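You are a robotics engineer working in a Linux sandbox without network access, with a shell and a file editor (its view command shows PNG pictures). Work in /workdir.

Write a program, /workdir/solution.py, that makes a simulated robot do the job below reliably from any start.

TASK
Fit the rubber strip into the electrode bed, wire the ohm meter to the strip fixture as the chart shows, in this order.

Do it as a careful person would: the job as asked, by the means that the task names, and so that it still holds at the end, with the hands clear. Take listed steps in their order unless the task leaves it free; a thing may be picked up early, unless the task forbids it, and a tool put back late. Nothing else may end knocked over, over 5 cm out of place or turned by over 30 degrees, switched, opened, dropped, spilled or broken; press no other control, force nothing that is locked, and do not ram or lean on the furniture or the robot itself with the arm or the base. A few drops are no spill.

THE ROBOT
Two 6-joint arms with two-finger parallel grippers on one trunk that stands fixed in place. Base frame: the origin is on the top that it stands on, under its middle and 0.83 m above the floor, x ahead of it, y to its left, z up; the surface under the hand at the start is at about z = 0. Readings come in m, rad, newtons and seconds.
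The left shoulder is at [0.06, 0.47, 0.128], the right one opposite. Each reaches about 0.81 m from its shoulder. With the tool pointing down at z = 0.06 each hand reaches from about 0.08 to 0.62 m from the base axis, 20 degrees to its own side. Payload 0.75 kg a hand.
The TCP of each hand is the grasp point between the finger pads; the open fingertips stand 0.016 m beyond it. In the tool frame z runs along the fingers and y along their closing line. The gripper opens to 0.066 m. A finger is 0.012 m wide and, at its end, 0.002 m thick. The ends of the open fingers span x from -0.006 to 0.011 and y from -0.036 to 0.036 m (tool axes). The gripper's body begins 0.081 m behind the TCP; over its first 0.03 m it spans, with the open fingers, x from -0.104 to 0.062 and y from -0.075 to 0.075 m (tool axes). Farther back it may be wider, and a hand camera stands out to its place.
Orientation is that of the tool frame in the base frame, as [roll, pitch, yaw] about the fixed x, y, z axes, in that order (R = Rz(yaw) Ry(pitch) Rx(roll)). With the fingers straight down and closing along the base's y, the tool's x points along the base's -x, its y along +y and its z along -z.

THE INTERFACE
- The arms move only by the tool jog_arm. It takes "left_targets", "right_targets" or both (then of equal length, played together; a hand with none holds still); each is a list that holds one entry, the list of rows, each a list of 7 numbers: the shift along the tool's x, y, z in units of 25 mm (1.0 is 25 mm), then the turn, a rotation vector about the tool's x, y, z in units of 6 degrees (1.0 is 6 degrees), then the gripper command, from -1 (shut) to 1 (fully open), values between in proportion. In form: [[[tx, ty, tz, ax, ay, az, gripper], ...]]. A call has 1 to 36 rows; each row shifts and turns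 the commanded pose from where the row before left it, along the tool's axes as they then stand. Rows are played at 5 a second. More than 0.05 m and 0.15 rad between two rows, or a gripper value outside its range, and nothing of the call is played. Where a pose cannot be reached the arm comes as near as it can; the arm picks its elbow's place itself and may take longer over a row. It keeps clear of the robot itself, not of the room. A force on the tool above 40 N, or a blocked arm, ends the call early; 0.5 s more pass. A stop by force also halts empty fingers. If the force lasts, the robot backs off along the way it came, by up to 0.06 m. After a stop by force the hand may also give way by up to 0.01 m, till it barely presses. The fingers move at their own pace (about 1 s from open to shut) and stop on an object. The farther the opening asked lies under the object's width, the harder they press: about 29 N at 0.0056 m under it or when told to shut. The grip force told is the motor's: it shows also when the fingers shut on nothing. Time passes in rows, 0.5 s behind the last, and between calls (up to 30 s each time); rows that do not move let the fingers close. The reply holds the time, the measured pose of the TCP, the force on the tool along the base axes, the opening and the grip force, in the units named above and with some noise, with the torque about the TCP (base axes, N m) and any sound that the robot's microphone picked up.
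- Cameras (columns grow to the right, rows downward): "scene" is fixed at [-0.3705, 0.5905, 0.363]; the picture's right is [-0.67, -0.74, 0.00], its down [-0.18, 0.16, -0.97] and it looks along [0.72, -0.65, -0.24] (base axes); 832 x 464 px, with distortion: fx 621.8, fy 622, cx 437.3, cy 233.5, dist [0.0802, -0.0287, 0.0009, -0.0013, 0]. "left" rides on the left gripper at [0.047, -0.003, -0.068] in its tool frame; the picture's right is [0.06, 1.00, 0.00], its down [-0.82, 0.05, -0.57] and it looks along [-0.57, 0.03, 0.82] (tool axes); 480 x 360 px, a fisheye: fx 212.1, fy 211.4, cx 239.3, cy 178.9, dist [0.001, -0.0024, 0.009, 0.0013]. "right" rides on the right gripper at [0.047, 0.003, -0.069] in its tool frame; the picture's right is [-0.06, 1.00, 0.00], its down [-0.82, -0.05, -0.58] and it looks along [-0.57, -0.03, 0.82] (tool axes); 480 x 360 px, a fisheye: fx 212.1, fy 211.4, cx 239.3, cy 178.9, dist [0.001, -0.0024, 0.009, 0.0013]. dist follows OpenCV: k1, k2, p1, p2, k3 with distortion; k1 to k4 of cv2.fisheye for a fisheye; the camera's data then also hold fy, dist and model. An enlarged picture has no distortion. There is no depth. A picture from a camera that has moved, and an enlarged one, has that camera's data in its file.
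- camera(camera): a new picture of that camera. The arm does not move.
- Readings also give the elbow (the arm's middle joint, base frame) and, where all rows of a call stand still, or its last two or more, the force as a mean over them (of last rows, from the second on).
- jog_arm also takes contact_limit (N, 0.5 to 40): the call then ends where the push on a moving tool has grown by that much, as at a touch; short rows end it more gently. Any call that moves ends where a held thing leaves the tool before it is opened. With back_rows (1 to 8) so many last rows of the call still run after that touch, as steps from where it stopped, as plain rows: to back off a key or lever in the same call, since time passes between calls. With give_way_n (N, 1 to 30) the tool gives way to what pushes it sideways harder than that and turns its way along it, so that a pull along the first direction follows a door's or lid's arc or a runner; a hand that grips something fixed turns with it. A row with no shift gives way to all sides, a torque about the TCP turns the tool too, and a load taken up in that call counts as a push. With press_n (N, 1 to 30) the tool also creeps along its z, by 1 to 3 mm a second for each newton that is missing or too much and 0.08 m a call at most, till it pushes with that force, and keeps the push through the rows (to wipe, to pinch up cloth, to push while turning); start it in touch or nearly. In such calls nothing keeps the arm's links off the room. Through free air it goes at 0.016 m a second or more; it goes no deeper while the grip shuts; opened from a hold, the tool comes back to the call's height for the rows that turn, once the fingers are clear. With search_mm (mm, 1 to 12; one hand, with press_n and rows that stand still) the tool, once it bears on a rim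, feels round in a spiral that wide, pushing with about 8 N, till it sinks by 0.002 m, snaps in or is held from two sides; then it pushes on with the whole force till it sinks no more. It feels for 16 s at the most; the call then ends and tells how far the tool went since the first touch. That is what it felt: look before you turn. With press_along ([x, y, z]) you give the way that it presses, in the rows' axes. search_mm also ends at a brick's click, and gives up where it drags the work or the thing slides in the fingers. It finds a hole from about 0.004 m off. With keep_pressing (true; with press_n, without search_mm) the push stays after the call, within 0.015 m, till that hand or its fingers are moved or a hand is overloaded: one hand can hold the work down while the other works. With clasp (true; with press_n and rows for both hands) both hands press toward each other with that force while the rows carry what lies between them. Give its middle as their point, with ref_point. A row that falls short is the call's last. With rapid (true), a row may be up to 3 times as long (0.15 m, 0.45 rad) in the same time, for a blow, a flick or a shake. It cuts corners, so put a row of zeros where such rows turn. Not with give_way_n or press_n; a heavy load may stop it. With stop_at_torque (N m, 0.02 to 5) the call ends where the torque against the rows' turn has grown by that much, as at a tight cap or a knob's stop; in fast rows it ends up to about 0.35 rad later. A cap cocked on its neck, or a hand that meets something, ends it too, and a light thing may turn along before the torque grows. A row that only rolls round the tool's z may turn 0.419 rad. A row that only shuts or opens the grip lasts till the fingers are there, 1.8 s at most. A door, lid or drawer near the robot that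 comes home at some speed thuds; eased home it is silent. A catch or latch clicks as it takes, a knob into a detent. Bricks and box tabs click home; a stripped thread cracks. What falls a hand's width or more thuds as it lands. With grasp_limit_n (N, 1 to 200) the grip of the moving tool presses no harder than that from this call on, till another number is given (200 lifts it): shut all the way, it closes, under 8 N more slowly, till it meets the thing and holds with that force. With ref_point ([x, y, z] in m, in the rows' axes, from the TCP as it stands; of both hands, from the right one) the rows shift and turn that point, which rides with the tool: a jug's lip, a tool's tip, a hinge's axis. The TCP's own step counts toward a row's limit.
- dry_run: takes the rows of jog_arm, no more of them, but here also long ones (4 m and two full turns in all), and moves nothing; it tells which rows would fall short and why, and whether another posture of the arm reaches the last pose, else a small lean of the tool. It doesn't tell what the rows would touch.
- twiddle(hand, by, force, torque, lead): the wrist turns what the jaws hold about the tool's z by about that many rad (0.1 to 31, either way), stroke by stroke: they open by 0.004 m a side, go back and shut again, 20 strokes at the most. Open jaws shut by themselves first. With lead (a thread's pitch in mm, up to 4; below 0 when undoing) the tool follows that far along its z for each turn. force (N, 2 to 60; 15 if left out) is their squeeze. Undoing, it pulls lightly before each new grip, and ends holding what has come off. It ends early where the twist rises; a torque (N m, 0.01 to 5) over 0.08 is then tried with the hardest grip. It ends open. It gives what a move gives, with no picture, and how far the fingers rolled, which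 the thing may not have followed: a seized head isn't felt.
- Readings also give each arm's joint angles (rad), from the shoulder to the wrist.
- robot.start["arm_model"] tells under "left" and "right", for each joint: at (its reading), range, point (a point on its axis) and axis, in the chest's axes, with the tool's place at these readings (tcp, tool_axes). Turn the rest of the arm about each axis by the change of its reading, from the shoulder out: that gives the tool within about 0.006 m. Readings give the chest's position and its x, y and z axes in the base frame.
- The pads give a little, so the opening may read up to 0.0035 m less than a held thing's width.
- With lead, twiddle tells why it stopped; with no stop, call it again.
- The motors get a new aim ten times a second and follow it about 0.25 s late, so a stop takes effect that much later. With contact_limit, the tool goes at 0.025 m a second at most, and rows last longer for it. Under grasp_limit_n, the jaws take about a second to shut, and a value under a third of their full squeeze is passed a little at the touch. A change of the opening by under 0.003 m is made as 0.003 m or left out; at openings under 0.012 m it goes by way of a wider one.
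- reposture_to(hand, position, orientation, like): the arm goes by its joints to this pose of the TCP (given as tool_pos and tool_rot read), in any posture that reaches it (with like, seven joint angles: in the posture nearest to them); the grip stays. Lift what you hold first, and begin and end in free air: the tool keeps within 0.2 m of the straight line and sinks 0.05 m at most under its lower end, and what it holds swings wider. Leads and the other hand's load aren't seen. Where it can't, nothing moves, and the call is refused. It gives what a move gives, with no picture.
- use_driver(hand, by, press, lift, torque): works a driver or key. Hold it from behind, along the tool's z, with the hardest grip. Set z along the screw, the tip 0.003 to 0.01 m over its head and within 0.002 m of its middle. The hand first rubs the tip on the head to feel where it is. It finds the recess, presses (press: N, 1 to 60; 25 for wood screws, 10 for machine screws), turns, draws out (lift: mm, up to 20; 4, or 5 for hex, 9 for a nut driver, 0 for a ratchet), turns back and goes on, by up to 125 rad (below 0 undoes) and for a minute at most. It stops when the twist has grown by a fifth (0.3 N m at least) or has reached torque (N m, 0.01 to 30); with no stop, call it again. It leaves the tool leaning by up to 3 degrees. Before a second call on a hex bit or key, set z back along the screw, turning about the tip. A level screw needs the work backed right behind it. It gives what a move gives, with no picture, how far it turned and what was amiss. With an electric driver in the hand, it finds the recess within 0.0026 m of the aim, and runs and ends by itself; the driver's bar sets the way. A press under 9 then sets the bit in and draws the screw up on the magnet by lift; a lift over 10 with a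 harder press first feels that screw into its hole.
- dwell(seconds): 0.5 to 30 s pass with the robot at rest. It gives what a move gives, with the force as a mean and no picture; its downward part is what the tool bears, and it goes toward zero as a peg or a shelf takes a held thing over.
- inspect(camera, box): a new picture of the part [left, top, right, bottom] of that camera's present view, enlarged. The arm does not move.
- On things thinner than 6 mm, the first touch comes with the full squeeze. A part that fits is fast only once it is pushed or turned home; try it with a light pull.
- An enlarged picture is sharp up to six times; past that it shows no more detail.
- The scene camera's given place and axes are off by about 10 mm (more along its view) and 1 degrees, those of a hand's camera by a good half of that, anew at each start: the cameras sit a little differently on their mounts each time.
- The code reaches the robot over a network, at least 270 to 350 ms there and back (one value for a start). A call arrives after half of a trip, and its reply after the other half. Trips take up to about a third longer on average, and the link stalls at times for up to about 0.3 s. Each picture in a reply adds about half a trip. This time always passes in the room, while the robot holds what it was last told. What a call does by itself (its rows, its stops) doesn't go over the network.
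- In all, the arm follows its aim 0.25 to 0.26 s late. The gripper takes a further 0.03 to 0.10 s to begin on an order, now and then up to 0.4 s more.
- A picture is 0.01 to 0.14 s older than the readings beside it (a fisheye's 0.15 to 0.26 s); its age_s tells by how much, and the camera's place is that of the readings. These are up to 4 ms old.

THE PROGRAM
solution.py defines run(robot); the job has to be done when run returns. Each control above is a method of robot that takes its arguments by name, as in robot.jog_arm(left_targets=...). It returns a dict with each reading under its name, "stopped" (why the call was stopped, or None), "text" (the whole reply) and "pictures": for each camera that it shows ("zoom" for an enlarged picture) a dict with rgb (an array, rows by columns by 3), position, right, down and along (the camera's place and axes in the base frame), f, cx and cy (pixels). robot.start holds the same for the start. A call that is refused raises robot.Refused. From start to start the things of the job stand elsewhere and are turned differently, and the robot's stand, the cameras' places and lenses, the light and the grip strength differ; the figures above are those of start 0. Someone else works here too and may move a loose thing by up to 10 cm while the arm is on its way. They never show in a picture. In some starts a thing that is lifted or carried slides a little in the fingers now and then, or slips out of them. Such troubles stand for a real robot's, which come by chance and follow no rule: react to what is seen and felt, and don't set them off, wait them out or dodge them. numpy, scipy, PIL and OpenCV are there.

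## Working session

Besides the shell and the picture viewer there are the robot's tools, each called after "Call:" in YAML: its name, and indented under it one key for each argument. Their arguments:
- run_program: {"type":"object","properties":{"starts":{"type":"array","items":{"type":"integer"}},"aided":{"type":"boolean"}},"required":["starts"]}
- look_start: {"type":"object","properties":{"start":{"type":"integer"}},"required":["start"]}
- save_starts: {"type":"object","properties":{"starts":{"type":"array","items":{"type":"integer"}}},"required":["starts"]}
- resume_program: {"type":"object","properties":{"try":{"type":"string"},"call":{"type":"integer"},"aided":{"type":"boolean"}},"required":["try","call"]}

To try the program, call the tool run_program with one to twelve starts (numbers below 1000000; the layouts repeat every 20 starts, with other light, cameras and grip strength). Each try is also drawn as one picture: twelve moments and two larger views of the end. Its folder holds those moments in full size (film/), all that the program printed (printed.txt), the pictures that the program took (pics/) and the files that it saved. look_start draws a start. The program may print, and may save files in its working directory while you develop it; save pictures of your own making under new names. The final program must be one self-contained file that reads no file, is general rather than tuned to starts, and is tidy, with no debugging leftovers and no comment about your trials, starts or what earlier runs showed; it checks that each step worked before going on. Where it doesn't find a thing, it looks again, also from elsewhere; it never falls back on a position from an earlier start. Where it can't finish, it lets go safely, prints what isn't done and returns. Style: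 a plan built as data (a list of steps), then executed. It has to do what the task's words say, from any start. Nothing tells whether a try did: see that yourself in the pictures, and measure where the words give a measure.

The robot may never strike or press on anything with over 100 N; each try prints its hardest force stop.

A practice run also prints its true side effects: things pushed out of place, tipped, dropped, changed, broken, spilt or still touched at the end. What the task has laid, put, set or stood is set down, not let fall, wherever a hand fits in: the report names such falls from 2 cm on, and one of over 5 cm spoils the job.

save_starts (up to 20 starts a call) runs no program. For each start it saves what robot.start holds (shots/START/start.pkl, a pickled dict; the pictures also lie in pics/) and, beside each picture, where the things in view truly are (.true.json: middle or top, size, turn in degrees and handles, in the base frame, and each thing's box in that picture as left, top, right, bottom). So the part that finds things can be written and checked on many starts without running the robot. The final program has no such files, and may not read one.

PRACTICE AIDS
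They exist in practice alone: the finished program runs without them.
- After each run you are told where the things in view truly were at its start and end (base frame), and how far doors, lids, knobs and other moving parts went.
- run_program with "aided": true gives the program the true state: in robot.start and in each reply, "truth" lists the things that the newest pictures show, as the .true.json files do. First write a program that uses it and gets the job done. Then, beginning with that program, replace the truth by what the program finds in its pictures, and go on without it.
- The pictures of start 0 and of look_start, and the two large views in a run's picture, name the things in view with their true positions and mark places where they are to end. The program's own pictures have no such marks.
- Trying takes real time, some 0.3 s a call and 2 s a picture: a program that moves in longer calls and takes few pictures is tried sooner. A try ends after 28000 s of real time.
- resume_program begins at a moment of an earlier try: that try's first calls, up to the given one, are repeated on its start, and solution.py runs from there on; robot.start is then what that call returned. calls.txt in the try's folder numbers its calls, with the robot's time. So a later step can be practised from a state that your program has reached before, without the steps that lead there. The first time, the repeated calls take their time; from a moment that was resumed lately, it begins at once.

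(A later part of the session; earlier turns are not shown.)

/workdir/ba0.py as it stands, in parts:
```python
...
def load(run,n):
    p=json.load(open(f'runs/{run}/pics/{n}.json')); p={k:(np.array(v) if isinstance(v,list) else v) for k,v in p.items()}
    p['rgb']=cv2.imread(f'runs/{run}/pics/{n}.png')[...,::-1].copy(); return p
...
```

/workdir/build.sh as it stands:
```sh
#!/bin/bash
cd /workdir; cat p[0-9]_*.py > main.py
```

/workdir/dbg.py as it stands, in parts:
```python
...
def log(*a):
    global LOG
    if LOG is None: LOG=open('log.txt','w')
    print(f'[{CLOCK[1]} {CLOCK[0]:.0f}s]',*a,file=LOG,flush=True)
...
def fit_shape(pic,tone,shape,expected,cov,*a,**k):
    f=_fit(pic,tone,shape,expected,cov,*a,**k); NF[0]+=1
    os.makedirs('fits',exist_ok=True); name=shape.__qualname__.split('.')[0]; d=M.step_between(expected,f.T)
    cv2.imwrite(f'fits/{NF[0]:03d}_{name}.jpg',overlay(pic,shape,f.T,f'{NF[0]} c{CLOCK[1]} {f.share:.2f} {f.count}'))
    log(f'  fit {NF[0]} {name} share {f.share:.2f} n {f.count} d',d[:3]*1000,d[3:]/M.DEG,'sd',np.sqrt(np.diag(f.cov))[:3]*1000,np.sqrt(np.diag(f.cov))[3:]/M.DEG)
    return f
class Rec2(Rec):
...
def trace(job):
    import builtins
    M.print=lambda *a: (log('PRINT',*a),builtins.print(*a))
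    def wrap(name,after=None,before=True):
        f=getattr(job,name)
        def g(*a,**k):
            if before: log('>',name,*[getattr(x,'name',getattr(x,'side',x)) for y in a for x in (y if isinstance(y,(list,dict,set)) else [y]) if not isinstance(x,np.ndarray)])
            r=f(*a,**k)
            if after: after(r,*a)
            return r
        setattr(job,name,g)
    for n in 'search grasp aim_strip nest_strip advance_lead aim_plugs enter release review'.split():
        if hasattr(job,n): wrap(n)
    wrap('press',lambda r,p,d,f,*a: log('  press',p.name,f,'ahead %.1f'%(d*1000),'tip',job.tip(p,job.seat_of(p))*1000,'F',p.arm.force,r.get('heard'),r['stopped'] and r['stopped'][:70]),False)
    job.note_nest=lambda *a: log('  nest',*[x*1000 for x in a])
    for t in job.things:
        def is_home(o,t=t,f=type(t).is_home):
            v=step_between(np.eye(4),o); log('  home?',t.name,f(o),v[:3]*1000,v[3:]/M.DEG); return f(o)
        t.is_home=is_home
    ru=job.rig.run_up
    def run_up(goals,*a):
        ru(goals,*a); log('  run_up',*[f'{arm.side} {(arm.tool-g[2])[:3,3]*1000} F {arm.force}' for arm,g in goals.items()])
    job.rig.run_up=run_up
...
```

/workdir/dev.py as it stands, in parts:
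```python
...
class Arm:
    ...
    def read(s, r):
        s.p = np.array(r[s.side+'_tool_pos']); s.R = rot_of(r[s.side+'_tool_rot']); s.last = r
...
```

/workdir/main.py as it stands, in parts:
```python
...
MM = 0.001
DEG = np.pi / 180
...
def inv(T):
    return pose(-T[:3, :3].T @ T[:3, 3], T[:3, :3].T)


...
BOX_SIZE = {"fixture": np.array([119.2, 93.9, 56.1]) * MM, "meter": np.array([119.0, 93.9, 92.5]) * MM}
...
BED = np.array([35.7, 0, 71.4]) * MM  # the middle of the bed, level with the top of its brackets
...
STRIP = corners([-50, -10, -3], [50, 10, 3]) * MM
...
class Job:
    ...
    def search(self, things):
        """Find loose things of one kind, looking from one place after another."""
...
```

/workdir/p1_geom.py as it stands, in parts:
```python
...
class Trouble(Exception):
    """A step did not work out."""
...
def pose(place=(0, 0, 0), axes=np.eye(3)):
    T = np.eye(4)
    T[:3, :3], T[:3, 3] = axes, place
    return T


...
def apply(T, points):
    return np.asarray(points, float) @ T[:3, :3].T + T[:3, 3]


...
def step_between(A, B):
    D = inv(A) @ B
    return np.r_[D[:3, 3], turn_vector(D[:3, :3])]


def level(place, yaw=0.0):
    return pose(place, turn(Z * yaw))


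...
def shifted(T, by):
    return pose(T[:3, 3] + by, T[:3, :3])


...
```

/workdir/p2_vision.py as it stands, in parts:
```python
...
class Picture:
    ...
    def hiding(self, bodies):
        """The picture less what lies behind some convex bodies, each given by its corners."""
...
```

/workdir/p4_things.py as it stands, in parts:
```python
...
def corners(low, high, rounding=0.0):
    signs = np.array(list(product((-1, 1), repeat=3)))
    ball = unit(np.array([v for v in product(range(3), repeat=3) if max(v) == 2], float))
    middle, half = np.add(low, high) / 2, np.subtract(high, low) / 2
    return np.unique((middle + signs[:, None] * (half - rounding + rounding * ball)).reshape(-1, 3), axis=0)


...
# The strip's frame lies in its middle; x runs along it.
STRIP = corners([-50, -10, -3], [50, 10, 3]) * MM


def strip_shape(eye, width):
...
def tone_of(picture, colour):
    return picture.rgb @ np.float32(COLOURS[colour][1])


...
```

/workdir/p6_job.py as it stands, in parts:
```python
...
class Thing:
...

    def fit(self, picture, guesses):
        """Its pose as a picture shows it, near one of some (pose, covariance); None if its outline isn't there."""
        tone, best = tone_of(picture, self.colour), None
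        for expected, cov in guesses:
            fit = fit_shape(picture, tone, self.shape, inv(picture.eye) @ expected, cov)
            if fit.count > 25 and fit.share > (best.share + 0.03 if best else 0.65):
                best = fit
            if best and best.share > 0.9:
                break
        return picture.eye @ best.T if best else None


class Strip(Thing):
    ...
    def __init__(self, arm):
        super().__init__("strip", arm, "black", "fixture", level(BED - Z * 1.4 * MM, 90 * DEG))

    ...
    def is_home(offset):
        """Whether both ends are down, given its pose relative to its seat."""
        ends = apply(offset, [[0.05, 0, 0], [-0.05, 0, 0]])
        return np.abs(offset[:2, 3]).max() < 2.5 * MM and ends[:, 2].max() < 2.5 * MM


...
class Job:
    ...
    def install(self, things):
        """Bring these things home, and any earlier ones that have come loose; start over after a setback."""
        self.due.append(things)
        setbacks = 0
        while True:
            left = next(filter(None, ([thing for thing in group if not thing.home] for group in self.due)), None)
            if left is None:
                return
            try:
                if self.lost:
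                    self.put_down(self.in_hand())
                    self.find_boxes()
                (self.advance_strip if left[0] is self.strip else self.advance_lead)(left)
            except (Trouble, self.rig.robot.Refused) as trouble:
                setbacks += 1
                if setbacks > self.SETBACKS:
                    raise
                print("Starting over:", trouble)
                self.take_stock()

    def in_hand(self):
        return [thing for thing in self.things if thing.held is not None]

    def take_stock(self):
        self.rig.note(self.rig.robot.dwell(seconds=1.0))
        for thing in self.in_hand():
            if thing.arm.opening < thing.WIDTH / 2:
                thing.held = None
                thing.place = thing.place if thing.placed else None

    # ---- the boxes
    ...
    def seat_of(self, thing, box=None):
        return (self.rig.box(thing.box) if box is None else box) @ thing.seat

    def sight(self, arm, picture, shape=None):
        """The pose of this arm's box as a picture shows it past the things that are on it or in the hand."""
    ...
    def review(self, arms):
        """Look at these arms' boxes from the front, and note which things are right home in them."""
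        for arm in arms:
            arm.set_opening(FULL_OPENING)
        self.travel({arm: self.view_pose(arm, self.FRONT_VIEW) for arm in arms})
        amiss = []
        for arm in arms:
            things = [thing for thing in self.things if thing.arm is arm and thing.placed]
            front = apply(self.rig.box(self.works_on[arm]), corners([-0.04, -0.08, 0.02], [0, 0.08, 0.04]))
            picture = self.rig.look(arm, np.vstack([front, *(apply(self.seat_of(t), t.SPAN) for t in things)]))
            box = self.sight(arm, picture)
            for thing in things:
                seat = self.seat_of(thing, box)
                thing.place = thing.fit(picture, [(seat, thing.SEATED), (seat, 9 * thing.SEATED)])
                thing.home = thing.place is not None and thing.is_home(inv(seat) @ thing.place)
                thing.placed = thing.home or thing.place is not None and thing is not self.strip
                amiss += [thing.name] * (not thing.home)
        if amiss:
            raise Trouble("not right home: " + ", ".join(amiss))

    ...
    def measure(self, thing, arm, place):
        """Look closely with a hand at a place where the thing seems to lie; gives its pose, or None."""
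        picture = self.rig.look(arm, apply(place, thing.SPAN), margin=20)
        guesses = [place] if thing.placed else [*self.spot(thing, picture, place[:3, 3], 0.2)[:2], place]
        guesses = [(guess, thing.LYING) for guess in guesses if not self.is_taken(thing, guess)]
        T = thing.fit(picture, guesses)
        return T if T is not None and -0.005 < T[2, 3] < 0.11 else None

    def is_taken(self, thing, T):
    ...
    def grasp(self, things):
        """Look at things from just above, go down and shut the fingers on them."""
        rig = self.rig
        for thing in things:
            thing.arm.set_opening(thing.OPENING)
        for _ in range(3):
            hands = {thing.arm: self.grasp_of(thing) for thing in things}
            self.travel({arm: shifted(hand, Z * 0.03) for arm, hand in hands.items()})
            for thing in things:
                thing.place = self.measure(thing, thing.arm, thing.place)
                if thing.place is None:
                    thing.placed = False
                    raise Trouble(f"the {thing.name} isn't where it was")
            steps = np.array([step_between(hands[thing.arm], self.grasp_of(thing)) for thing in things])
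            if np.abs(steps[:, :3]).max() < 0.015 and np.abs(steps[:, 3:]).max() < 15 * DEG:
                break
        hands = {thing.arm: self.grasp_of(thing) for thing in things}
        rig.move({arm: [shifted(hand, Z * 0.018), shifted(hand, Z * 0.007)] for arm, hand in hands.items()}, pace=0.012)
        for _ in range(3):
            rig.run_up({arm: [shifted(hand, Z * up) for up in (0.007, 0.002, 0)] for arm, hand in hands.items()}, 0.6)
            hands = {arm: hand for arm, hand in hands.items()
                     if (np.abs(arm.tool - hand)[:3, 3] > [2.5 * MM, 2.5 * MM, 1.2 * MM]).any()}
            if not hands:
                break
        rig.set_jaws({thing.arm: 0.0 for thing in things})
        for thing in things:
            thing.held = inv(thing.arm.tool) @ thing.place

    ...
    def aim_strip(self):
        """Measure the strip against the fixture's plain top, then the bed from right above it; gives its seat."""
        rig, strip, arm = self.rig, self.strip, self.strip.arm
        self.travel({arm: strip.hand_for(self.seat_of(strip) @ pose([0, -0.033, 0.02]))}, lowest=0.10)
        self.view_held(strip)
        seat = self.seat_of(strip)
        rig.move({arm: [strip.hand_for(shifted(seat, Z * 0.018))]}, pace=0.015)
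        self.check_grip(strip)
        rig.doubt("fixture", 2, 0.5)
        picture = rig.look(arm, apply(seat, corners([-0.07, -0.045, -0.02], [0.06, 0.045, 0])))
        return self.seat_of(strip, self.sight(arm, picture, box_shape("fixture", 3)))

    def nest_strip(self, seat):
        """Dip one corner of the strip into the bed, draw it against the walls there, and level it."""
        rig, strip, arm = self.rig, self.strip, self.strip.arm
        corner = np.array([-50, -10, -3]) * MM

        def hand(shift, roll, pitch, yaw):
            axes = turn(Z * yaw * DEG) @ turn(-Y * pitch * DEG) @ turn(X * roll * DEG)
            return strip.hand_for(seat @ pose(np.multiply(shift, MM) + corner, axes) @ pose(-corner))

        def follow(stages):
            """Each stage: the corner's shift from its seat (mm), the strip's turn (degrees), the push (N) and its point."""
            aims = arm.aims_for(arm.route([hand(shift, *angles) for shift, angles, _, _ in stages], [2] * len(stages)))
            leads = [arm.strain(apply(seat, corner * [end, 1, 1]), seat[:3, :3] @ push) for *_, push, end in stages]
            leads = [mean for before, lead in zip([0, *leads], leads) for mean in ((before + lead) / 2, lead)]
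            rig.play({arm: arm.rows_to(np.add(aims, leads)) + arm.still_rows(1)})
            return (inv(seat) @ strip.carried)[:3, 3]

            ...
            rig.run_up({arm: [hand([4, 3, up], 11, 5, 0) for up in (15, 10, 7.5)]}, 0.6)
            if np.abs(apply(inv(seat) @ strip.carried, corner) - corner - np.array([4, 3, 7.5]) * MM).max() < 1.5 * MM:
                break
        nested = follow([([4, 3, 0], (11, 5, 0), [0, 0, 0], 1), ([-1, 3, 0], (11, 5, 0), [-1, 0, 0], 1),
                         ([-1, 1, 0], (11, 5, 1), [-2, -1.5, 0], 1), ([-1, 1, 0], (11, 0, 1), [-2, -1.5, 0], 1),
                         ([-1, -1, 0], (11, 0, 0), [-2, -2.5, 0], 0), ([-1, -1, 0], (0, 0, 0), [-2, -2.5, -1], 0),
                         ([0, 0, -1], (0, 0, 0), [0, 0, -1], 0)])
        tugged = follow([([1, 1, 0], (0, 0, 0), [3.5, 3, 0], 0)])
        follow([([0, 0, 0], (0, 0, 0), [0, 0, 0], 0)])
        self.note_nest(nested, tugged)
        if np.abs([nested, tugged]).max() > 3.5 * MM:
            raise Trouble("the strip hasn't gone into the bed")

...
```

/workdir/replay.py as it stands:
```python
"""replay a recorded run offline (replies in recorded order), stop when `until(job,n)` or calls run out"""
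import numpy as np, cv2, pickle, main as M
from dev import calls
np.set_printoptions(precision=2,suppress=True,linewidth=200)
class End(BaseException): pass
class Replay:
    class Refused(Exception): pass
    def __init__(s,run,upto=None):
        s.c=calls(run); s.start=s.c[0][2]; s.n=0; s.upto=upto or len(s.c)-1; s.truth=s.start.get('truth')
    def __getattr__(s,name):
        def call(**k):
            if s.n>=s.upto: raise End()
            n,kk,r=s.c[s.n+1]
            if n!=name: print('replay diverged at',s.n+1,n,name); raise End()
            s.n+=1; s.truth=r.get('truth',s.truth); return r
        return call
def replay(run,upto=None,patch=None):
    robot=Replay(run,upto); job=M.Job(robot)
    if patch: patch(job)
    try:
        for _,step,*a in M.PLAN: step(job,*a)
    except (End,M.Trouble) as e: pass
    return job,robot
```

View /workdir/v/a.jpg

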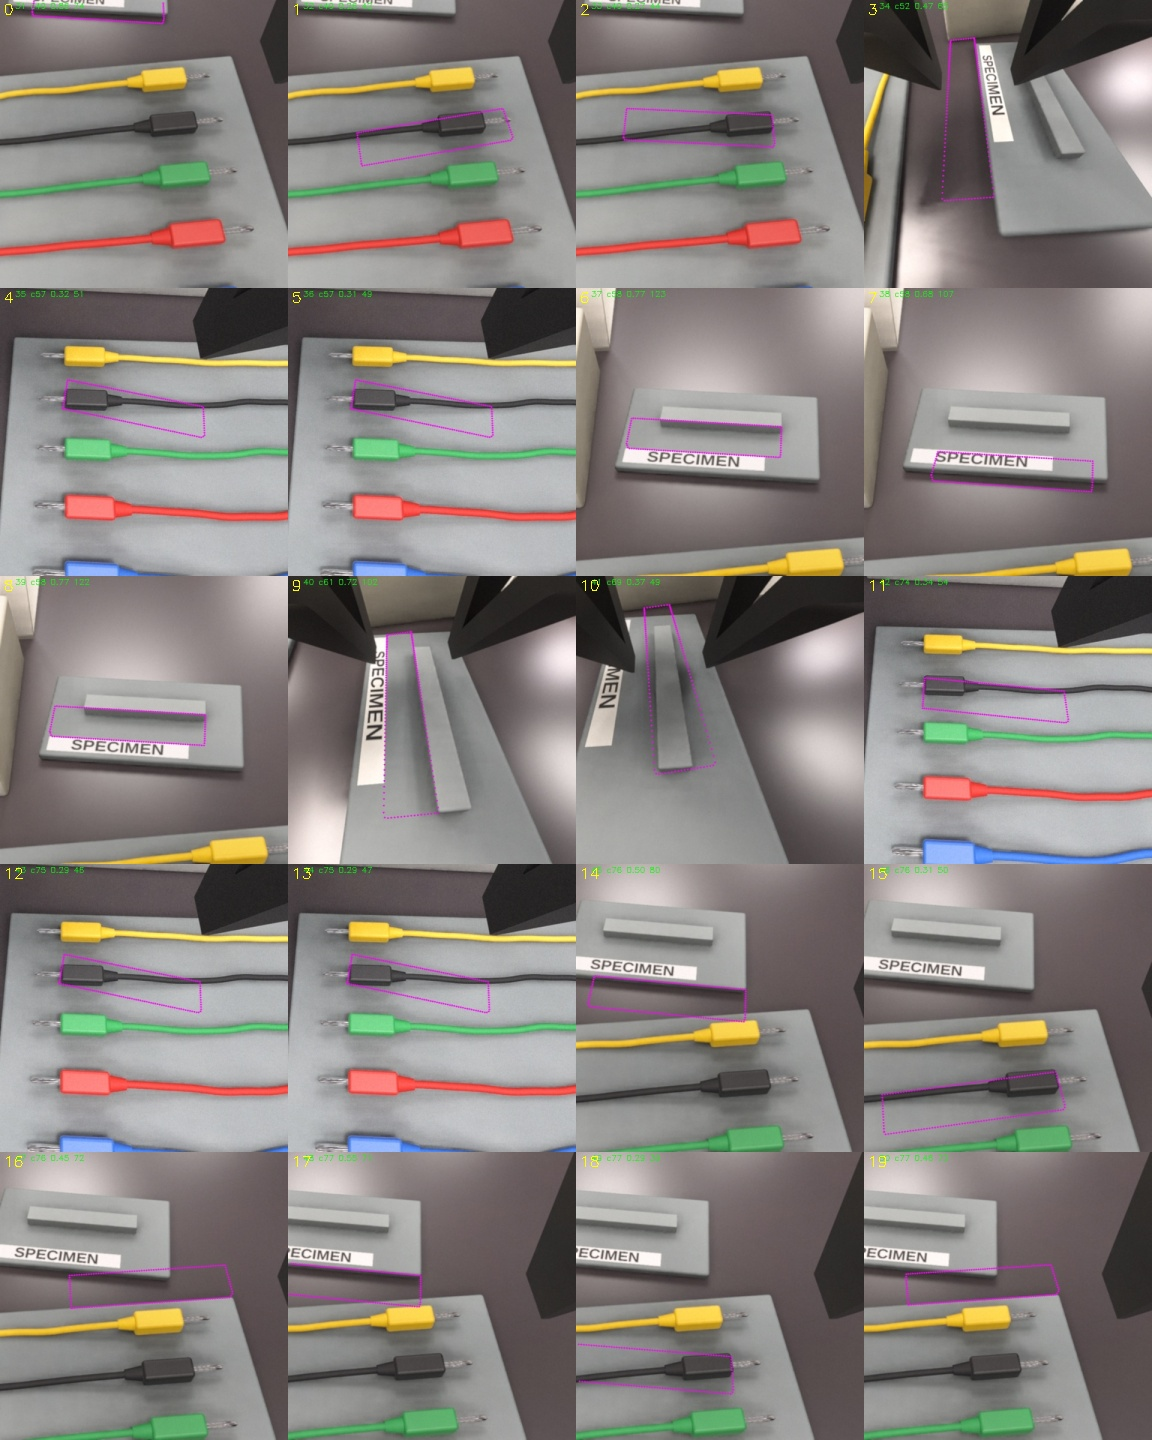

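```bash
cd /workdir && mkdir -p bak/02 && cp p*.py bak/02/
python - <<'E'
import re
def sub(f,a,b,n=1):
    s=open(f).read(); assert s.count(a)>=1,(f,a); open(f,'w').write(s.replace(a,b) if n==0 else s.replace(a,b,n))
f='p6_job.py'
sub(f,'''    def fit(self, picture, guesses):
        """Its pose as a picture shows it, near one of some (pose, covariance); None if its outline isn't there."""
        tone, best = tone_of(picture, self.colour), None
        for expected, cov in guesses:
            fit = fit_shape(picture, tone, self.shape, inv(picture.eye) @ expected, cov)
            if fit.count > 25 and fit.share > (best.share + 0.03 if best else 0.65):
                best = fit
''','''    def fit(self, picture, guesses):
        """Its pose as a picture shows it, near one of some (pose, covariance); None if its outline isn't there."""
        tone, best = tone_of(picture, self.colour), None
        least_share, least_count = (0.8, 80) if self.held is None and not self.placed else (0.65, 25)
        for expected, cov in guesses:
            fit = fit_shape(picture, tone, self.shape, inv(picture.eye) @ expected, cov)
            if fit.count > least_count and fit.share > (best.share + 0.03 if best else least_share):
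                best = fit
''')
sub(f,'level(BED - Z * 1.4 * MM, 90 * DEG)','level(BED - Z * 4 * MM, 90 * DEG)')
sub(f,'''            box = self.sight(arm, picture)
            for thing in things:
                seat = self.seat_of(thing, box)
                thing.place = thing.fit(picture, [(seat, thing.SEATED), (seat, 9 * thing.SEATED)])
                thing.home = thing.place is not None and thing.is_home(inv(seat) @ thing.place)
                thing.placed = thing.home or thing.place is not None and thing is not self.strip
''','''            box = self.sight(arm, picture)
            if self.strip in things:
                picture = picture.hiding([apply(box, bracket) for bracket in BRACKETS])
            for thing in things:
                seat = self.seat_of(thing, box)
                thing.place = thing.fit(picture, [(seat, thing.SEATED), (seat, 9 * thing.SEATED)])
                thing.home = thing.place is not None and thing.is_home(inv(seat) @ thing.place)
                thing.placed = thing.home or thing.place is not None and thing is not self.strip
''')
sub(f,'''        corner = np.array([-50, -10, -3]) * MM

        def hand(shift, roll, pitch, yaw):''','''        corner, seat = np.array([-50, -10, -3]) * MM, shifted(seat, Z * 2.5 * MM)

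        def hand(shift, roll, pitch, yaw):''')
sub(f,"follow([([0, 0, 0], (0, 0, 0), [0, 0, 0], 0)])","follow([([0, 0, -2], (0, 0, 0), [0, 0, 0], 0)])")
sub(f,"self.seat_of(strip) @ pose([0, -0.033, 0.02])","self.seat_of(strip) @ pose([0, -0.033, 0.023])")
sub(f,"shifted(seat, Z * 0.018))]}, pace=0.015)","shifted(seat, Z * 0.02))]}, pace=0.015)")
sub(f,'''        for _ in range(3):
            rig.run_up({arm: [shifted(hand, Z * up) for up in (0.007, 0.002, 0)] for arm, hand in hands.items()}, 0.6)
            hands =''','''        for _ in range(3):
            slacks = {arm: arm.slack for arm in hands}
            rig.run_up({arm: [shifted(hand, Z * up) for up in (0.007, 0.002, 0)] for arm, hand in hands.items()}, 0.6)
            for thing in things:
                if thing.arm in hands and (thing.arm.tool - hands[thing.arm])[2, 3] > 5 * MM:
                    thing.arm.slack, thing.place, thing.placed = slacks[thing.arm], None, False
                    raise Trouble(f"the fingers don't get down to the {thing.name}")
            hands =''')
f='p4_things.py'
sub(f,'''STRIP = corners([-50, -10, -3], [50, 10, 3]) * MM
''','''STRIP = corners([-50, -10, -3], [50, 10, 3]) * MM
BRACKETS = [BED + corners([-15, 30, -15], [15, 55, 2]) * [MM, end * MM, MM] for end in (1, -1)]
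''')
E
./build.sh; cat > t_rev3.py <<'E'
from replay import *
import dbg
out=pickle.load(open('v/rev.pkl','rb')); ims=[]
class A: opening=0
s=M.Strip(A); s.placed=True
for pic,box,tr in out:
    seat=box@s.seat; p=pic.hiding([M.apply(box,b) for b in M.BRACKETS])
    for cov in (s.SEATED,9*s.SEATED):
        f=M.fit_shape(p,M.tone_of(p,'black'),s.shape,M.inv(p.eye)@seat,cov)
        d=M.step_between(seat,p.eye@f.T); print('%.2f'%f.share,f.count,d[:3]*1000,d[3:]/M.DEG)
E
python t_rev3.py
```

```text
1.00 69 [ 0.   -0.2   0.09] [ 1.14 -0.1   0.  ]
0.88 64 [ 0.   -1.23 -8.28] [14.73 -0.42 -0.21]
1.00 70 [ 0.   -0.2  -0.62] [ 1.29 -0.1  -0.  ]
1.00 70 [-0.   -0.3  -0.68] [ 1.92 -0.08  0.05]
0.94 65 [ 0.   -0.25 -0.54] [1.38 0.17 0.03]
0.87 60 [-0.01  4.72 -0.18] [-11.23  -0.92  -0.95]
1.00 69 [-0.   -0.39 -0.21] [ 1.82 -0.18 -0.02]
1.00 69 [-0.   -0.61 -0.37] [ 2.99 -0.13  0.01]
```

```bash
cd /workdir && cat > ed.py <<'E'
def sub(f,a,b):
    s=open(f).read(); assert s.count(a)==1,(f,s.count(a),a); open(f,'w').write(s.replace(a,b))
E
python - <<'E'
from ed import sub
f='p6_job.py'
sub(f,'''        """Whether both ends are down, given its pose relative to its seat."""
        ends = apply(offset, [[0.05, 0, 0], [-0.05, 0, 0]])
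        return np.abs(offset[:2, 3]).max() < 2.5 * MM and ends[:, 2].max() < 2.5 * MM
''','''        """Whether it is right home, given its pose relative to its seat."""
        return np.abs(apply(offset, STRIP) - STRIP).max() < 3 * MM
''')
sub(f,'''                print("Starting over:", trouble)
                self.take_stock()
''','''                print("Starting over:", trouble)
                self.take_stock()
                for thing in left:
                    if thing.held is None and not thing.placed:
                        thing.place = None
''')
sub(f,'''                thing.held = None
                thing.place = thing.place if thing.placed else None
''','''                thing.held = None
''')
sub(f,'''        return T if T is not None and -0.005 < T[2, 3] < 0.11 else None
''','''        return T if T is not None and (thing.placed or -0.006 < T[2, 3] - self.floor_under(T) < 0.035) else None

    def floor_under(self, T):
        """The height of the box under a place, or of the table."""
        for name, (depth, half, height) in BOX_SIZE.items():
            x, y, _ = apply(inv(self.rig.box(name)), T[:3, 3])
            if 0 < x < depth and abs(y) < half:
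                return height
        return 0.0
''')
sub(f,'''                if thing.place is None:
                    thing.placed = False
''','''                if thing.place is None:
                    thing.placed = False
''')
sub(f,"thing.arm.slack, thing.place, thing.placed = slacks[thing.arm], None, False","thing.arm.slack = slacks[thing.arm]")
f='dbg.py'
sub(f,"    job.note_nest=","""    wrap('review',lambda r,*a: log('  boxes',*[f'{n} {b[:2]*1000} {b[3]/M.DEG:.1f}' for n,b in job.rig.boxes.items()]),False)
    job.note_nest=""")
E
./build.sh; python -c "import main"
```

```text
(no output)
```

Call:
run_program:
  starts: [5,2,14,19]
  aided: true

```text
start 5: the program ran to its end; ended at 964 s after 630 calls; force stops 0; side effects: none; picture: runs/018_start5/film.png
truly, at the start (base frame, m): rubber strip middle [0.396, -0.38, 0.019], turned -99.0 degrees; electrode bed top [0.387, -0.16, 0.067], turned -90.0 degrees; blue lead middle [0.159, 0.027, 0.011]; blue plug middle [0.172, 0.266, 0.014], turned -3.0 degrees; blue plug middle [0.146, -0.211, 0.014], turned -3.0 degrees; red lead middle [0.191, 0.025, 0.011]; red plug middle [0.204, 0.264, 0.014], turned -3.0 degrees; red plug middle [0.177, -0.213, 0.014], turned -3.0 degrees; green lead middle [0.223, 0.024, 0.011]; green plug middle [0.236, 0.262, 0.014], turned -3.0 degrees; green plug middle [0.209, -0.215, 0.014], turned -3.0 degrees; black lead middle [0.255, 0.022, 0.011]; black plug middle [0.268, 0.26, 0.014], turned -3.0 degrees; black plug middle [0.241, -0.217, 0.014], turned -3.0 degrees; yellow lead middle [0.287, 0.02, 0.011]; yellow plug middle [0.3, 0.259, 0.014], turned -3.0 degrees
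truly, at the end (base frame, m): rubber strip middle [0.392, -0.165, 0.07], turned -88.0 degrees; electrode bed top [0.391, -0.164, 0.067], turned -87.0 degrees; blue lead middle [0.239, -0.074, 0.02]; blue plug middle [0.37, 0.042, 0.032], turned -93.0 degrees; blue plug middle [0.345, -0.166, 0.032], turned 93.0 degrees; red lead middle [0.267, -0.011, 0.019]; red plug middle [0.374, 0.138, 0.032], turned -93.0 degrees; red plug middle [0.342, -0.102, 0.032], turned 93.0 degrees; green lead middle [0.263, -0.084, 0.022]; green plug middle [0.372, 0.074, 0.032], turned -93.0 degrees; green plug middle [0.347, -0.23, 0.032], turned 92.0 degrees; black lead middle [0.272, -0.087, 0.02]; black plug middle [0.367, 0.01, 0.032], turned -94.0 degrees; black plug middle [0.345, -0.198, 0.032], turned 93.0 degrees; yellow lead middle [0.288, -0.031, 0.015]; yellow plug middle [0.373, 0.106, 0.032], turned -93.0 degrees
Starting over: not right home: red plug for FORCE +
Starting over: not right home: black plug for FORCE -, black plug for D
Starting over: not right home: black plug for FORCE -
Starting over: not right home: black plug for FORCE -
Starting over: the black plug for D can't be found
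Starting over: the black plug for D can't be found
Starting over: the black plug for D can't be found
Starting over: the black plug for D can't be found
Starting over: the black plug for D can't be found
Starting over: the black plug for D can't be found
Starting over: the black plug for D can't be found
Giving up: the black plug for D can't be found. Not done: wire FORCE - to D with the black lead

start 2: the program ran to its end; ended at 489 s after 282 calls; force stops 0; side effects: none; picture: runs/018_start2/film.png
truly, at the start (base frame, m): rubber strip middle [0.401, -0.288, 0.019], turned -85.0 degrees; electrode bed top [0.387, -0.11, 0.067], turned -90.0 degrees; blue lead middle [0.145, 0.021, 0.011]; blue plug middle [0.11, 0.257, 0.014], turned 8.0 degrees; blue plug middle [0.18, -0.215, 0.014], turned 8.0 degrees; red lead middle [0.177, 0.026, 0.011]; red plug middle [0.141, 0.262, 0.014], turned 8.0 degrees; red plug middle [0.212, -0.211, 0.014], turned 8.0 degrees; green lead middle [0.208, 0.03, 0.011]; green plug middle [0.173, 0.267, 0.014], turned 8.0 degrees; green plug middle [0.243, -0.206, 0.014], turned 8.0 degrees; black lead middle [0.24, 0.035, 0.011]; black plug middle [0.205, 0.271, 0.014], turned 8.0 degrees; black plug middle [0.275, -0.201, 0.014], turned 8.0 degrees; yellow lead middle [0.271, 0.04, 0.011]; yellow plug middle [0.236, 0.276, 0.014], turned 8.0 degrees
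truly, at the end (base frame, m): rubber strip middle [0.397, -0.114, 0.07], turned -87.0 degrees; electrode bed top [0.396, -0.114, 0.067], turned -86.0 degrees; blue lead middle [0.232, -0.046, 0.021]; blue plug middle [0.351, 0.076, 0.032], turned -87.0 degrees; blue plug middle [0.35, -0.117, 0.032], turned 94.0 degrees; red lead middle [0.253, 0.021, 0.021]; red plug middle [0.345, 0.172, 0.032], turned -87.0 degrees; red plug middle [0.346, -0.053, 0.032], turned 94.0 degrees; green lead middle [0.255, -0.054, 0.021]; green plug middle [0.349, 0.108, 0.032], turned -87.0 degrees; green plug middle [0.354, -0.181, 0.032], turned 94.0 degrees; black lead middle [0.252, -0.069, 0.019]; black plug middle [0.35, 0.044, 0.032], turned -88.0 degrees; black plug middle [0.352, -0.149, 0.032], turned 94.0 degrees; yellow lead middle [0.255, -0.002, 0.02]; yellow plug middle [0.347, 0.14, 0.032], turned -87.0 degrees
Starting over: the black plug for D isn't where it was
Starting over: the black lead doesn't find its socket
Starting over: not right home: black plug for D
The strip is in its bed and all five leads are plugged in.

start 14: the program ran to its end; ended at 754 s after 363 calls; force stops 1, the hardest at 40 N; side effects: none; picture: runs/018_start14/film.png
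truly, at the start (base frame, m): rubber strip middle [0.359, -0.191, 0.019], turned -98.0 degrees; electrode bed top [0.337, -0.01, 0.067], turned -90.0 degrees; blue lead middle [0.116, -0.005, 0.011]; blue plug middle [0.109, 0.234, 0.014], turned 2.0 degrees; blue plug middle [0.123, -0.244, 0.014], turned 2.0 degrees; red lead middle [0.148, -0.004, 0.011]; red plug middle [0.141, 0.235, 0.014], turned 2.0 degrees; red plug middle [0.155, -0.243, 0.014], turned 2.0 degrees; green lead middle [0.18, -0.003, 0.011]; green plug middle [0.173, 0.236, 0.014], turned 2.0 degrees; green plug middle [0.187, -0.242, 0.014], turned 2.0 degrees; black lead middle [0.212, -0.002, 0.011]; black plug middle [0.205, 0.237, 0.014], turned 2.0 degrees; black plug middle [0.219, -0.241, 0.014], turned 2.0 degrees; yellow lead middle [0.244, -0.001, 0.011]; yellow plug middle [0.237, 0.238, 0.014], turned 2.0 degrees
truly, at the end (base frame, m): rubber strip middle [0.329, 0.017, 0.07], turned -101.0 degrees; electrode bed top [0.328, 0.016, 0.067], turned -101.0 degrees; blue lead middle [0.09, -0.002, 0.007]; blue plug middle [0.058, 0.235, 0.006], turned 8.0 degrees; blue plug middle [0.126, -0.238, 0.014], turned 8.0 degrees; red lead middle [0.182, 0.214, 0.02]; red plug middle [0.305, 0.281, 0.032], turned -95.0 degrees; red plug middle [0.294, 0.088, 0.032], turned 79.0 degrees; green lead middle [0.171, 0.104, 0.014]; green plug middle [0.148, 0.339, 0.008], turned 20.0 degrees; green plug middle [0.185, -0.134, 0.014], turned 5.0 degrees; black lead middle [0.218, -0.008, 0.011]; black plug middle [0.219, 0.231, 0.014], turned -3.0 degrees; black plug middle [0.222, -0.247, 0.014], turned 1.0 degrees; yellow lead middle [0.181, 0.169, 0.017]; yellow plug middle [0.302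, 0.249, 0.032], turned -95.0 degrees
Starting over: not right home: red plug for FORCE +
Starting over: the meter isn't where it was
Starting over: the meter isn't where it was
Starting over: the fixture isn't where it was
Starting over: the meter isn't where it was
Starting over: the meter isn't where it was
Starting over: stopped in row 1 (left hand): the force on the tool passed its limit at 40 N (the readings are from after the stop); the commanded pose is now the measured one
Starting over: the meter isn't where it was
Starting over: the fixture isn't where it was
Starting over: the fixture can't be found
Starting over: the fixture can't be found
Starting over: the fixture can't be found
Starting over: the fixture can't be found
Starting over: the fixture can't be found
Starting over: the fixture can't be found
Starting over: the fixture can't be found
Giving up: the fixture can't be found. Not done: wire GUARD to E with the green lead; wire SENSE - to C with the blue lead; wire FORCE - to D with the black lead

start 19: the program ran to its end; ended at 776 s after 371 calls; force stops 0; side effects: none; picture: runs/018_start19/film.png
truly, at the start (base frame, m): rubber strip middle [0.357, -0.181, 0.019], turned -105.0 degrees; electrode bed top [0.337, 0.04, 0.067], turned -90.0 degrees; blue lead middle [0.109, 0.077, 0.011]; blue plug middle [0.126, 0.315, 0.014], turned -4.0 degrees; blue plug middle [0.092, -0.162, 0.014], turned -4.0 degrees; red lead middle [0.141, 0.074, 0.011]; red plug middle [0.158, 0.313, 0.014], turned -4.0 degrees; red plug middle [0.124, -0.164, 0.014], turned -4.0 degrees; green lead middle [0.173, 0.072, 0.011]; green plug middle [0.19, 0.31, 0.014], turned -4.0 degrees; green plug middle [0.156, -0.166, 0.014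], turned -4.0 degrees; black lead middle [0.205, 0.07, 0.011]; black plug middle [0.222, 0.308, 0.014], turned -4.0 degrees; black plug middle [0.188, -0.169, 0.014], turned -4.0 degrees; yellow lead middle [0.237, 0.067, 0.011]; yellow plug middle [0.254, 0.306, 0.014], turned -4.0 degrees
truly, at the end (base frame, m): rubber strip middle [0.336, 0.041, 0.07], turned -90.0 degrees; electrode bed top [0.337, 0.04, 0.067], turned -90.0 degrees; blue lead middle [0.095, 0.081, 0.011]; blue plug middle [0.132, 0.315, 0.014], turned -17.0 degrees; blue plug middle [0.095, -0.157, 0.014], turned 0.0 degrees; red lead middle [0.222, 0.252, 0.019]; red plug middle [0.365, 0.348, 0.032], turned -110.0 degrees; red plug middle [0.292, 0.104, 0.032], turned 90.0 degrees; green lead middle [0.172, 0.073, 0.015]; green plug middle [0.19, 0.311, 0.017], turned -12.0 degrees; green plug middle [0.156, -0.166, 0.014], turned -2.0 degrees; black lead middle [0.209, 0.069, 0.011]; black plug middle [0.233, 0.307, 0.014], turned -5.0 degrees; black plug middle [0.19, -0.169, 0.014], turned -4.0 degrees; yellow lead middle [0.217, 0.215, 0.019]; yellow plug middle [0.354, 0.318, 0.032], turned -110.0 degrees
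Starting over: the red lead doesn't find its socket
Starting over: not right home: red plug for FORCE +
Starting over: not right home: red plug for FORCE +
Starting over: not right home: yellow plug for SENSE +
Starting over: not right home: yellow plug for SENSE +
Starting over: not right home: yellow plug for SENSE +
Starting over: not right home: yellow plug for SENSE +
Starting over: the meter isn't where it was
Starting over: the meter can't be found
Starting over: the meter can't be found
Starting over: the meter can't be found
Starting over: the meter can't be found
Starting over: the meter can't be found
Starting over: the meter can't be found
Starting over: the meter can't be found
Starting over: the meter can't be found
Starting over: the meter can't be found
Giving up: the meter can't be found. Not done: wire GUARD to E with the green lead; wire SENSE - to C with the blue lead; wire FORCE - to D with the black lead
```

```bash
cd /workdir && cat > t_push.py <<'E'
import re,sys
for run in sys.argv[1:]:
    print('==',run); cur=None; line=''
    for l in open(f'runs/{run}/log.txt'):
        m=re.search(r'\[(\d+) .*press (.*) (\d+) ahead (\S+) tip \[(.*?)\] F \[(.*?)\] (\S+) (.*)',l)
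        if m:
            n,name,f,ah,tip,F,heard,st=m.groups(); tip=[float(x) for x in tip.split()]
            if f=='3': continue
            if name!=cur or f=='14':
                if line: print(line)
                cur=name; line=f'c{n} {name.replace(" plug for","")}:'
            line+=f' {f}>{tip[0]:.1f},{tip[1]:.1f},{tip[2]:.1f}'+('*' if 'snap' in heard else '')+('B' if st!='None' else '')
        elif 'home?' in l and 'False' in l or 'PRINT' in l:
            if line: print(line); line=''; cur=None
            print('   ',re.sub(r'\s+',' ',l)[:110])
    if line: print(line)
E
python t_push.py 018_start{5,2,14,19} | uniq -f3 | grep -v "can't be found"
```

```text
== 018_start5
c68 red FORCE +: 14>13.1,0.8,1.4 16>16.2,2.3,1.7 18>22.3,5.1,1.7
c72 red A: 14>14.0,-0.3,0.1 16>14.4,-0.4,0.1 18>18.5,-0.2,0.1*
c102 yellow SENSE +: 14>13.4,0.1,0.9 16>13.8,0.1,1.1 18>13.8,0.2,1.1 20>19.7,3.4,1.3 23>27.6,9.3,1.6*
c108 yellow B: 14>13.7,0.1,0.8 16>14.0,0.1,0.8 18>18.1,-0.7,1.1*
c137 green GUARD: 14>13.8,0.2,0.7 16>14.0,0.2,0.6 18>15.3,0.7,0.9 20>17.6,2.0,0.7 23>23.8,3.7,0.8*
c143 green E: 14>13.2,0.0,1.5 16>13.8,-0.2,1.5 18>16.9,-1.1,2.3 20>24.9,-5.4,3.4*
    [152 274s] home? red plug for FORCE + False [-2.21 0.8 0.01] [ 0.13 0.47 -0.34] 
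    [153 274s] PRINT Starting over: not right home: red plug for FORCE + 
c162 red FORCE +: 14>17.0,0.6,0.5 16>20.0,2.4,1.2*
c191 blue SENSE -: 14>12.8,-0.1,1.1 16>13.2,-0.1,1.0 18>17.5,0.2,1.1*
c195 blue C: 14>13.4,-0.2,0.9 16>14.0,-0.2,1.0 18>18.2,-0.5,1.6*
c226 black FORCE -: 14>15.1,-0.6,0.1 16>18.2,-1.5,-0.1 18>20.8,-1.8,-0.2
c230 black D: 14>13.5,-0.4,0.5 16>16.8,-0.5,0.8*
    [237 429s] home? black plug for FORCE - False [-4.13 -0.53 -0.01] [ 0.05 -0.02 -0.17] 
    [238 429s] PRINT Starting over: not right home: black plug for FORCE -, black plug for D 
c246 black FORCE -: 14>14.8,-0.5,0.2 16>15.2,-0.6,0.1 18>17.5,-0.6,0.0 20>21.4,-0.9,-0.3
    [255 463s] home? black plug for FORCE - False [-4.2 -0.38 -0.02] [-0.4 0.02 -0.42] 
    [256 463s] PRINT Starting over: not right home: black plug for FORCE - 
c264 black FORCE -: 14>14.9,-0.2,-0.3 16>16.7,-0.5,-0.2 18>17.7,-0.7,-0.4 20>20.5,-0.8,-0.2
    [273 496s] home? black plug for FORCE - False [-3.96 -0.4 0. ] [-1.11 -0.2 -0.38] 
    [274 496s] PRINT Starting over: not right home: black plug for FORCE - 
c282 black FORCE -: 14>14.8,0.7,0.1 16>17.1,0.3,0.3 18>17.9,0.2,0.0 20>21.6,0.5,-0.0*
== 018_start2
c70 red FORCE +: 14>13.7,0.8,1.7 16>17.4,0.9,1.6*
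c73 red A: 14>13.0,0.3,0.4 16>13.2,0.4,0.4 18>13.4,0.5,0.2 20>16.6,0.8,0.3 23>18.7,0.8,0.1*
c105 yellow SENSE +: 14>13.1,0.7,1.3 16>17.2,0.6,1.2*
c108 yellow B: 14>12.6,-0.4,0.4 16>13.0,-0.3,0.6 18>17.2,-0.4,0.5*
c140 green GUARD: 14>12.6,0.5,0.6 16>17.2,0.5,0.8*
c143 green E: 14>13.5,0.1,-0.7 16>14.0,0.2,-0.8 18>19.3,-1.1,-0.2*
c173 blue SENSE -: 14>11.9,0.7,1.2 16>15.2,0.9,0.8 18>17.1,0.7,0.7*
c177 blue C: 14>13.1,0.2,-0.2 16>13.3,0.2,-0.3 18>17.4,0.1,-0.2*
    [189 322s] PRINT Starting over: the black plug for D isn't where it was 
c235 black D: 14>11.9,-0.2,0.2 16>12.0,-0.2,0.1 18>15.2,-1.7,-0.3 20>21.4,-5.8,-0.5
    [242 416s] PRINT Starting over: the black lead doesn't find its socket 
c253 black FORCE -: 14>11.8,0.4,0.7 16>11.9,0.2,0.6 18>11.9,0.1,0.5 20>12.4,0.0,0.4 23>15.8,-0.2,-0.2 26>27.8,-1.1,-0.7B
    [265 453s] home? black plug for D False [-6.03 -0.74 -0.04] [-1.97 0.2 0.19] 
    [265 453s] PRINT Starting over: not right home: black plug for D 
c273 black D: 14>15.2,-0.7,0.3 16>16.5,-0.1,-0.0 18>20.7,-0.4,0.1*
    [282 488s] PRINT The strip is in its bed and all five leads are plugged in. 
== 018_start14
c68 red FORCE +: 14>11.1,0.2,0.2 16>11.5,0.2,0.1 18>11.9,0.2,-0.1 20>12.3,0.3,0.0 23>12.6,0.3,-0.3 26>18.9,3.2,0.4
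c75 red A: 14>13.7,0.1,0.8 16>14.7,0.0,0.7 18>19.0,-0.1,0.5*
    [83 145s] home? red plug for FORCE + False [-4.69 0.41 -0.02] [ 0.22 0.16 -0.05] 
    [84 145s] PRINT Starting over: not right home: red plug for FORCE + 
c92 red FORCE +: 14>14.2,0.5,0.8 16>14.5,0.4,0.8 18>14.8,0.3,0.7 20>16.6,1.1,0.9 23>23.9,5.4,1.8*
    [113 199s] PRINT Starting over: the meter isn't where it was 
    [152 283s] PRINT Starting over: the fixture isn't where it was 
    [174 334s] PRINT Starting over: the meter isn't where it was 
c224 yellow SENSE +: 14>10.8,0.5,-0.4 16>11.0,0.4,-0.5 18>13.6,1.0,-0.0 20>17.0,1.6,0.5 23>24.1,3.8,1.4*
c230 yellow B: 14>14.9,0.3,0.8 16>18.8,0.6,0.7*
    [245 475s] PRINT Starting over: stopped in row 1 (left hand): the force on the tool passed its limit at 40 N (
    [263 508s] PRINT Starting over: the meter isn't where it was 
    [284 556s] PRINT Starting over: the fixture isn't where it was 
== 018_start19
c75 red FORCE +: 14>11.2,1.1,-0.2 16>11.4,1.3,-0.9 18>11.6,1.2,-1.3 20>13.8,2.1,-1.5 23>15.3,2.8,-1.6 26>24.9,8.7,0.0
    [84 165s] PRINT Starting over: the red lead doesn't find its socket 
c98 red A: 14>13.9,0.4,0.2 16>14.2,0.4,0.1 18>18.7,0.6,-0.1*
    [106 205s] home? red plug for FORCE + False [-4.15 0.6 -0.01] [ 0.14 0.44 -0.54] 
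    [107 205s] PRINT Starting over: not right home: red plug for FORCE + 
c115 red FORCE +: 14>15.1,0.6,1.3 16>16.9,2.0,2.1 18>20.5,4.9,2.2
    [123 237s] home? red plug for FORCE + False [-4.23 0.7 0. ] [-2.05 0.39 -0.31] 
    [123 237s] PRINT Starting over: not right home: red plug for FORCE + 
c130 red FORCE +: 14>16.2,0.9,1.6 16>17.9,0.8,1.7*
c159 yellow SENSE +: 14>8.6,1.1,-6.8 16>10.8,1.4,-8.6 18>12.0,1.6,-8.7 20>12.9,2.5,-8.8 23>16.6,4.3,-8.3 26>21.3,6.0,-7.8
c166 yellow B: 14>13.8,0.4,0.2 16>18.3,0.1,-0.0*
    [173 324s] home? yellow plug for SENSE + False [-16.67 -1.19 -0.34] [ 2.23 -1.11 4.84] 
    [174 324s] PRINT Starting over: not right home: yellow plug for SENSE + 
c183 yellow SENSE +: 14>8.9,0.9,-0.6 16>11.2,1.2,-1.4 18>12.2,1.8,-1.9 20>13.7,2.1,-1.8 23>16.0,4.3,-1.5 26>18.9,6.4,-1.0
    [194 362s] home? yellow plug for SENSE + False [-14.82 -0.9 -0.2 ] [-1.79 -0.69 3.62] 
    [194 362s] PRINT Starting over: not right home: yellow plug for SENSE + 
c202 yellow SENSE +: 14>8.9,1.2,-1.4 16>9.0,1.3,-1.9 18>10.7,1.6,-2.7 20>10.9,1.7,-3.5 23>14.1,3.3,-3.7 26>18.4,7.8,-2.9
    [213 394s] home? yellow plug for SENSE + False [-16.83 -1.56 -0.43] [ 0.74 -2.48 5.87] 
    [213 394s] PRINT Starting over: not right home: yellow plug for SENSE + 
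c220 yellow SENSE +: 14>7.7,1.9,-2.7 16>8.3,2.1,-4.6 18>10.1,2.6,-5.6 20>11.9,3.7,-5.9 23>14.8,5.0,-6.1 26>17.6,7.0,-6.2
    [231 424s] PRINT Starting over: not right home: yellow plug for SENSE + 
c254 yellow SENSE +: 14>12.7,0.9,1.0 16>13.1,0.9,1.0 18>14.3,0.9,1.2 20>17.1,1.1,1.2*
    [274 505s] PRINT Starting over: the meter isn't where it was 
```

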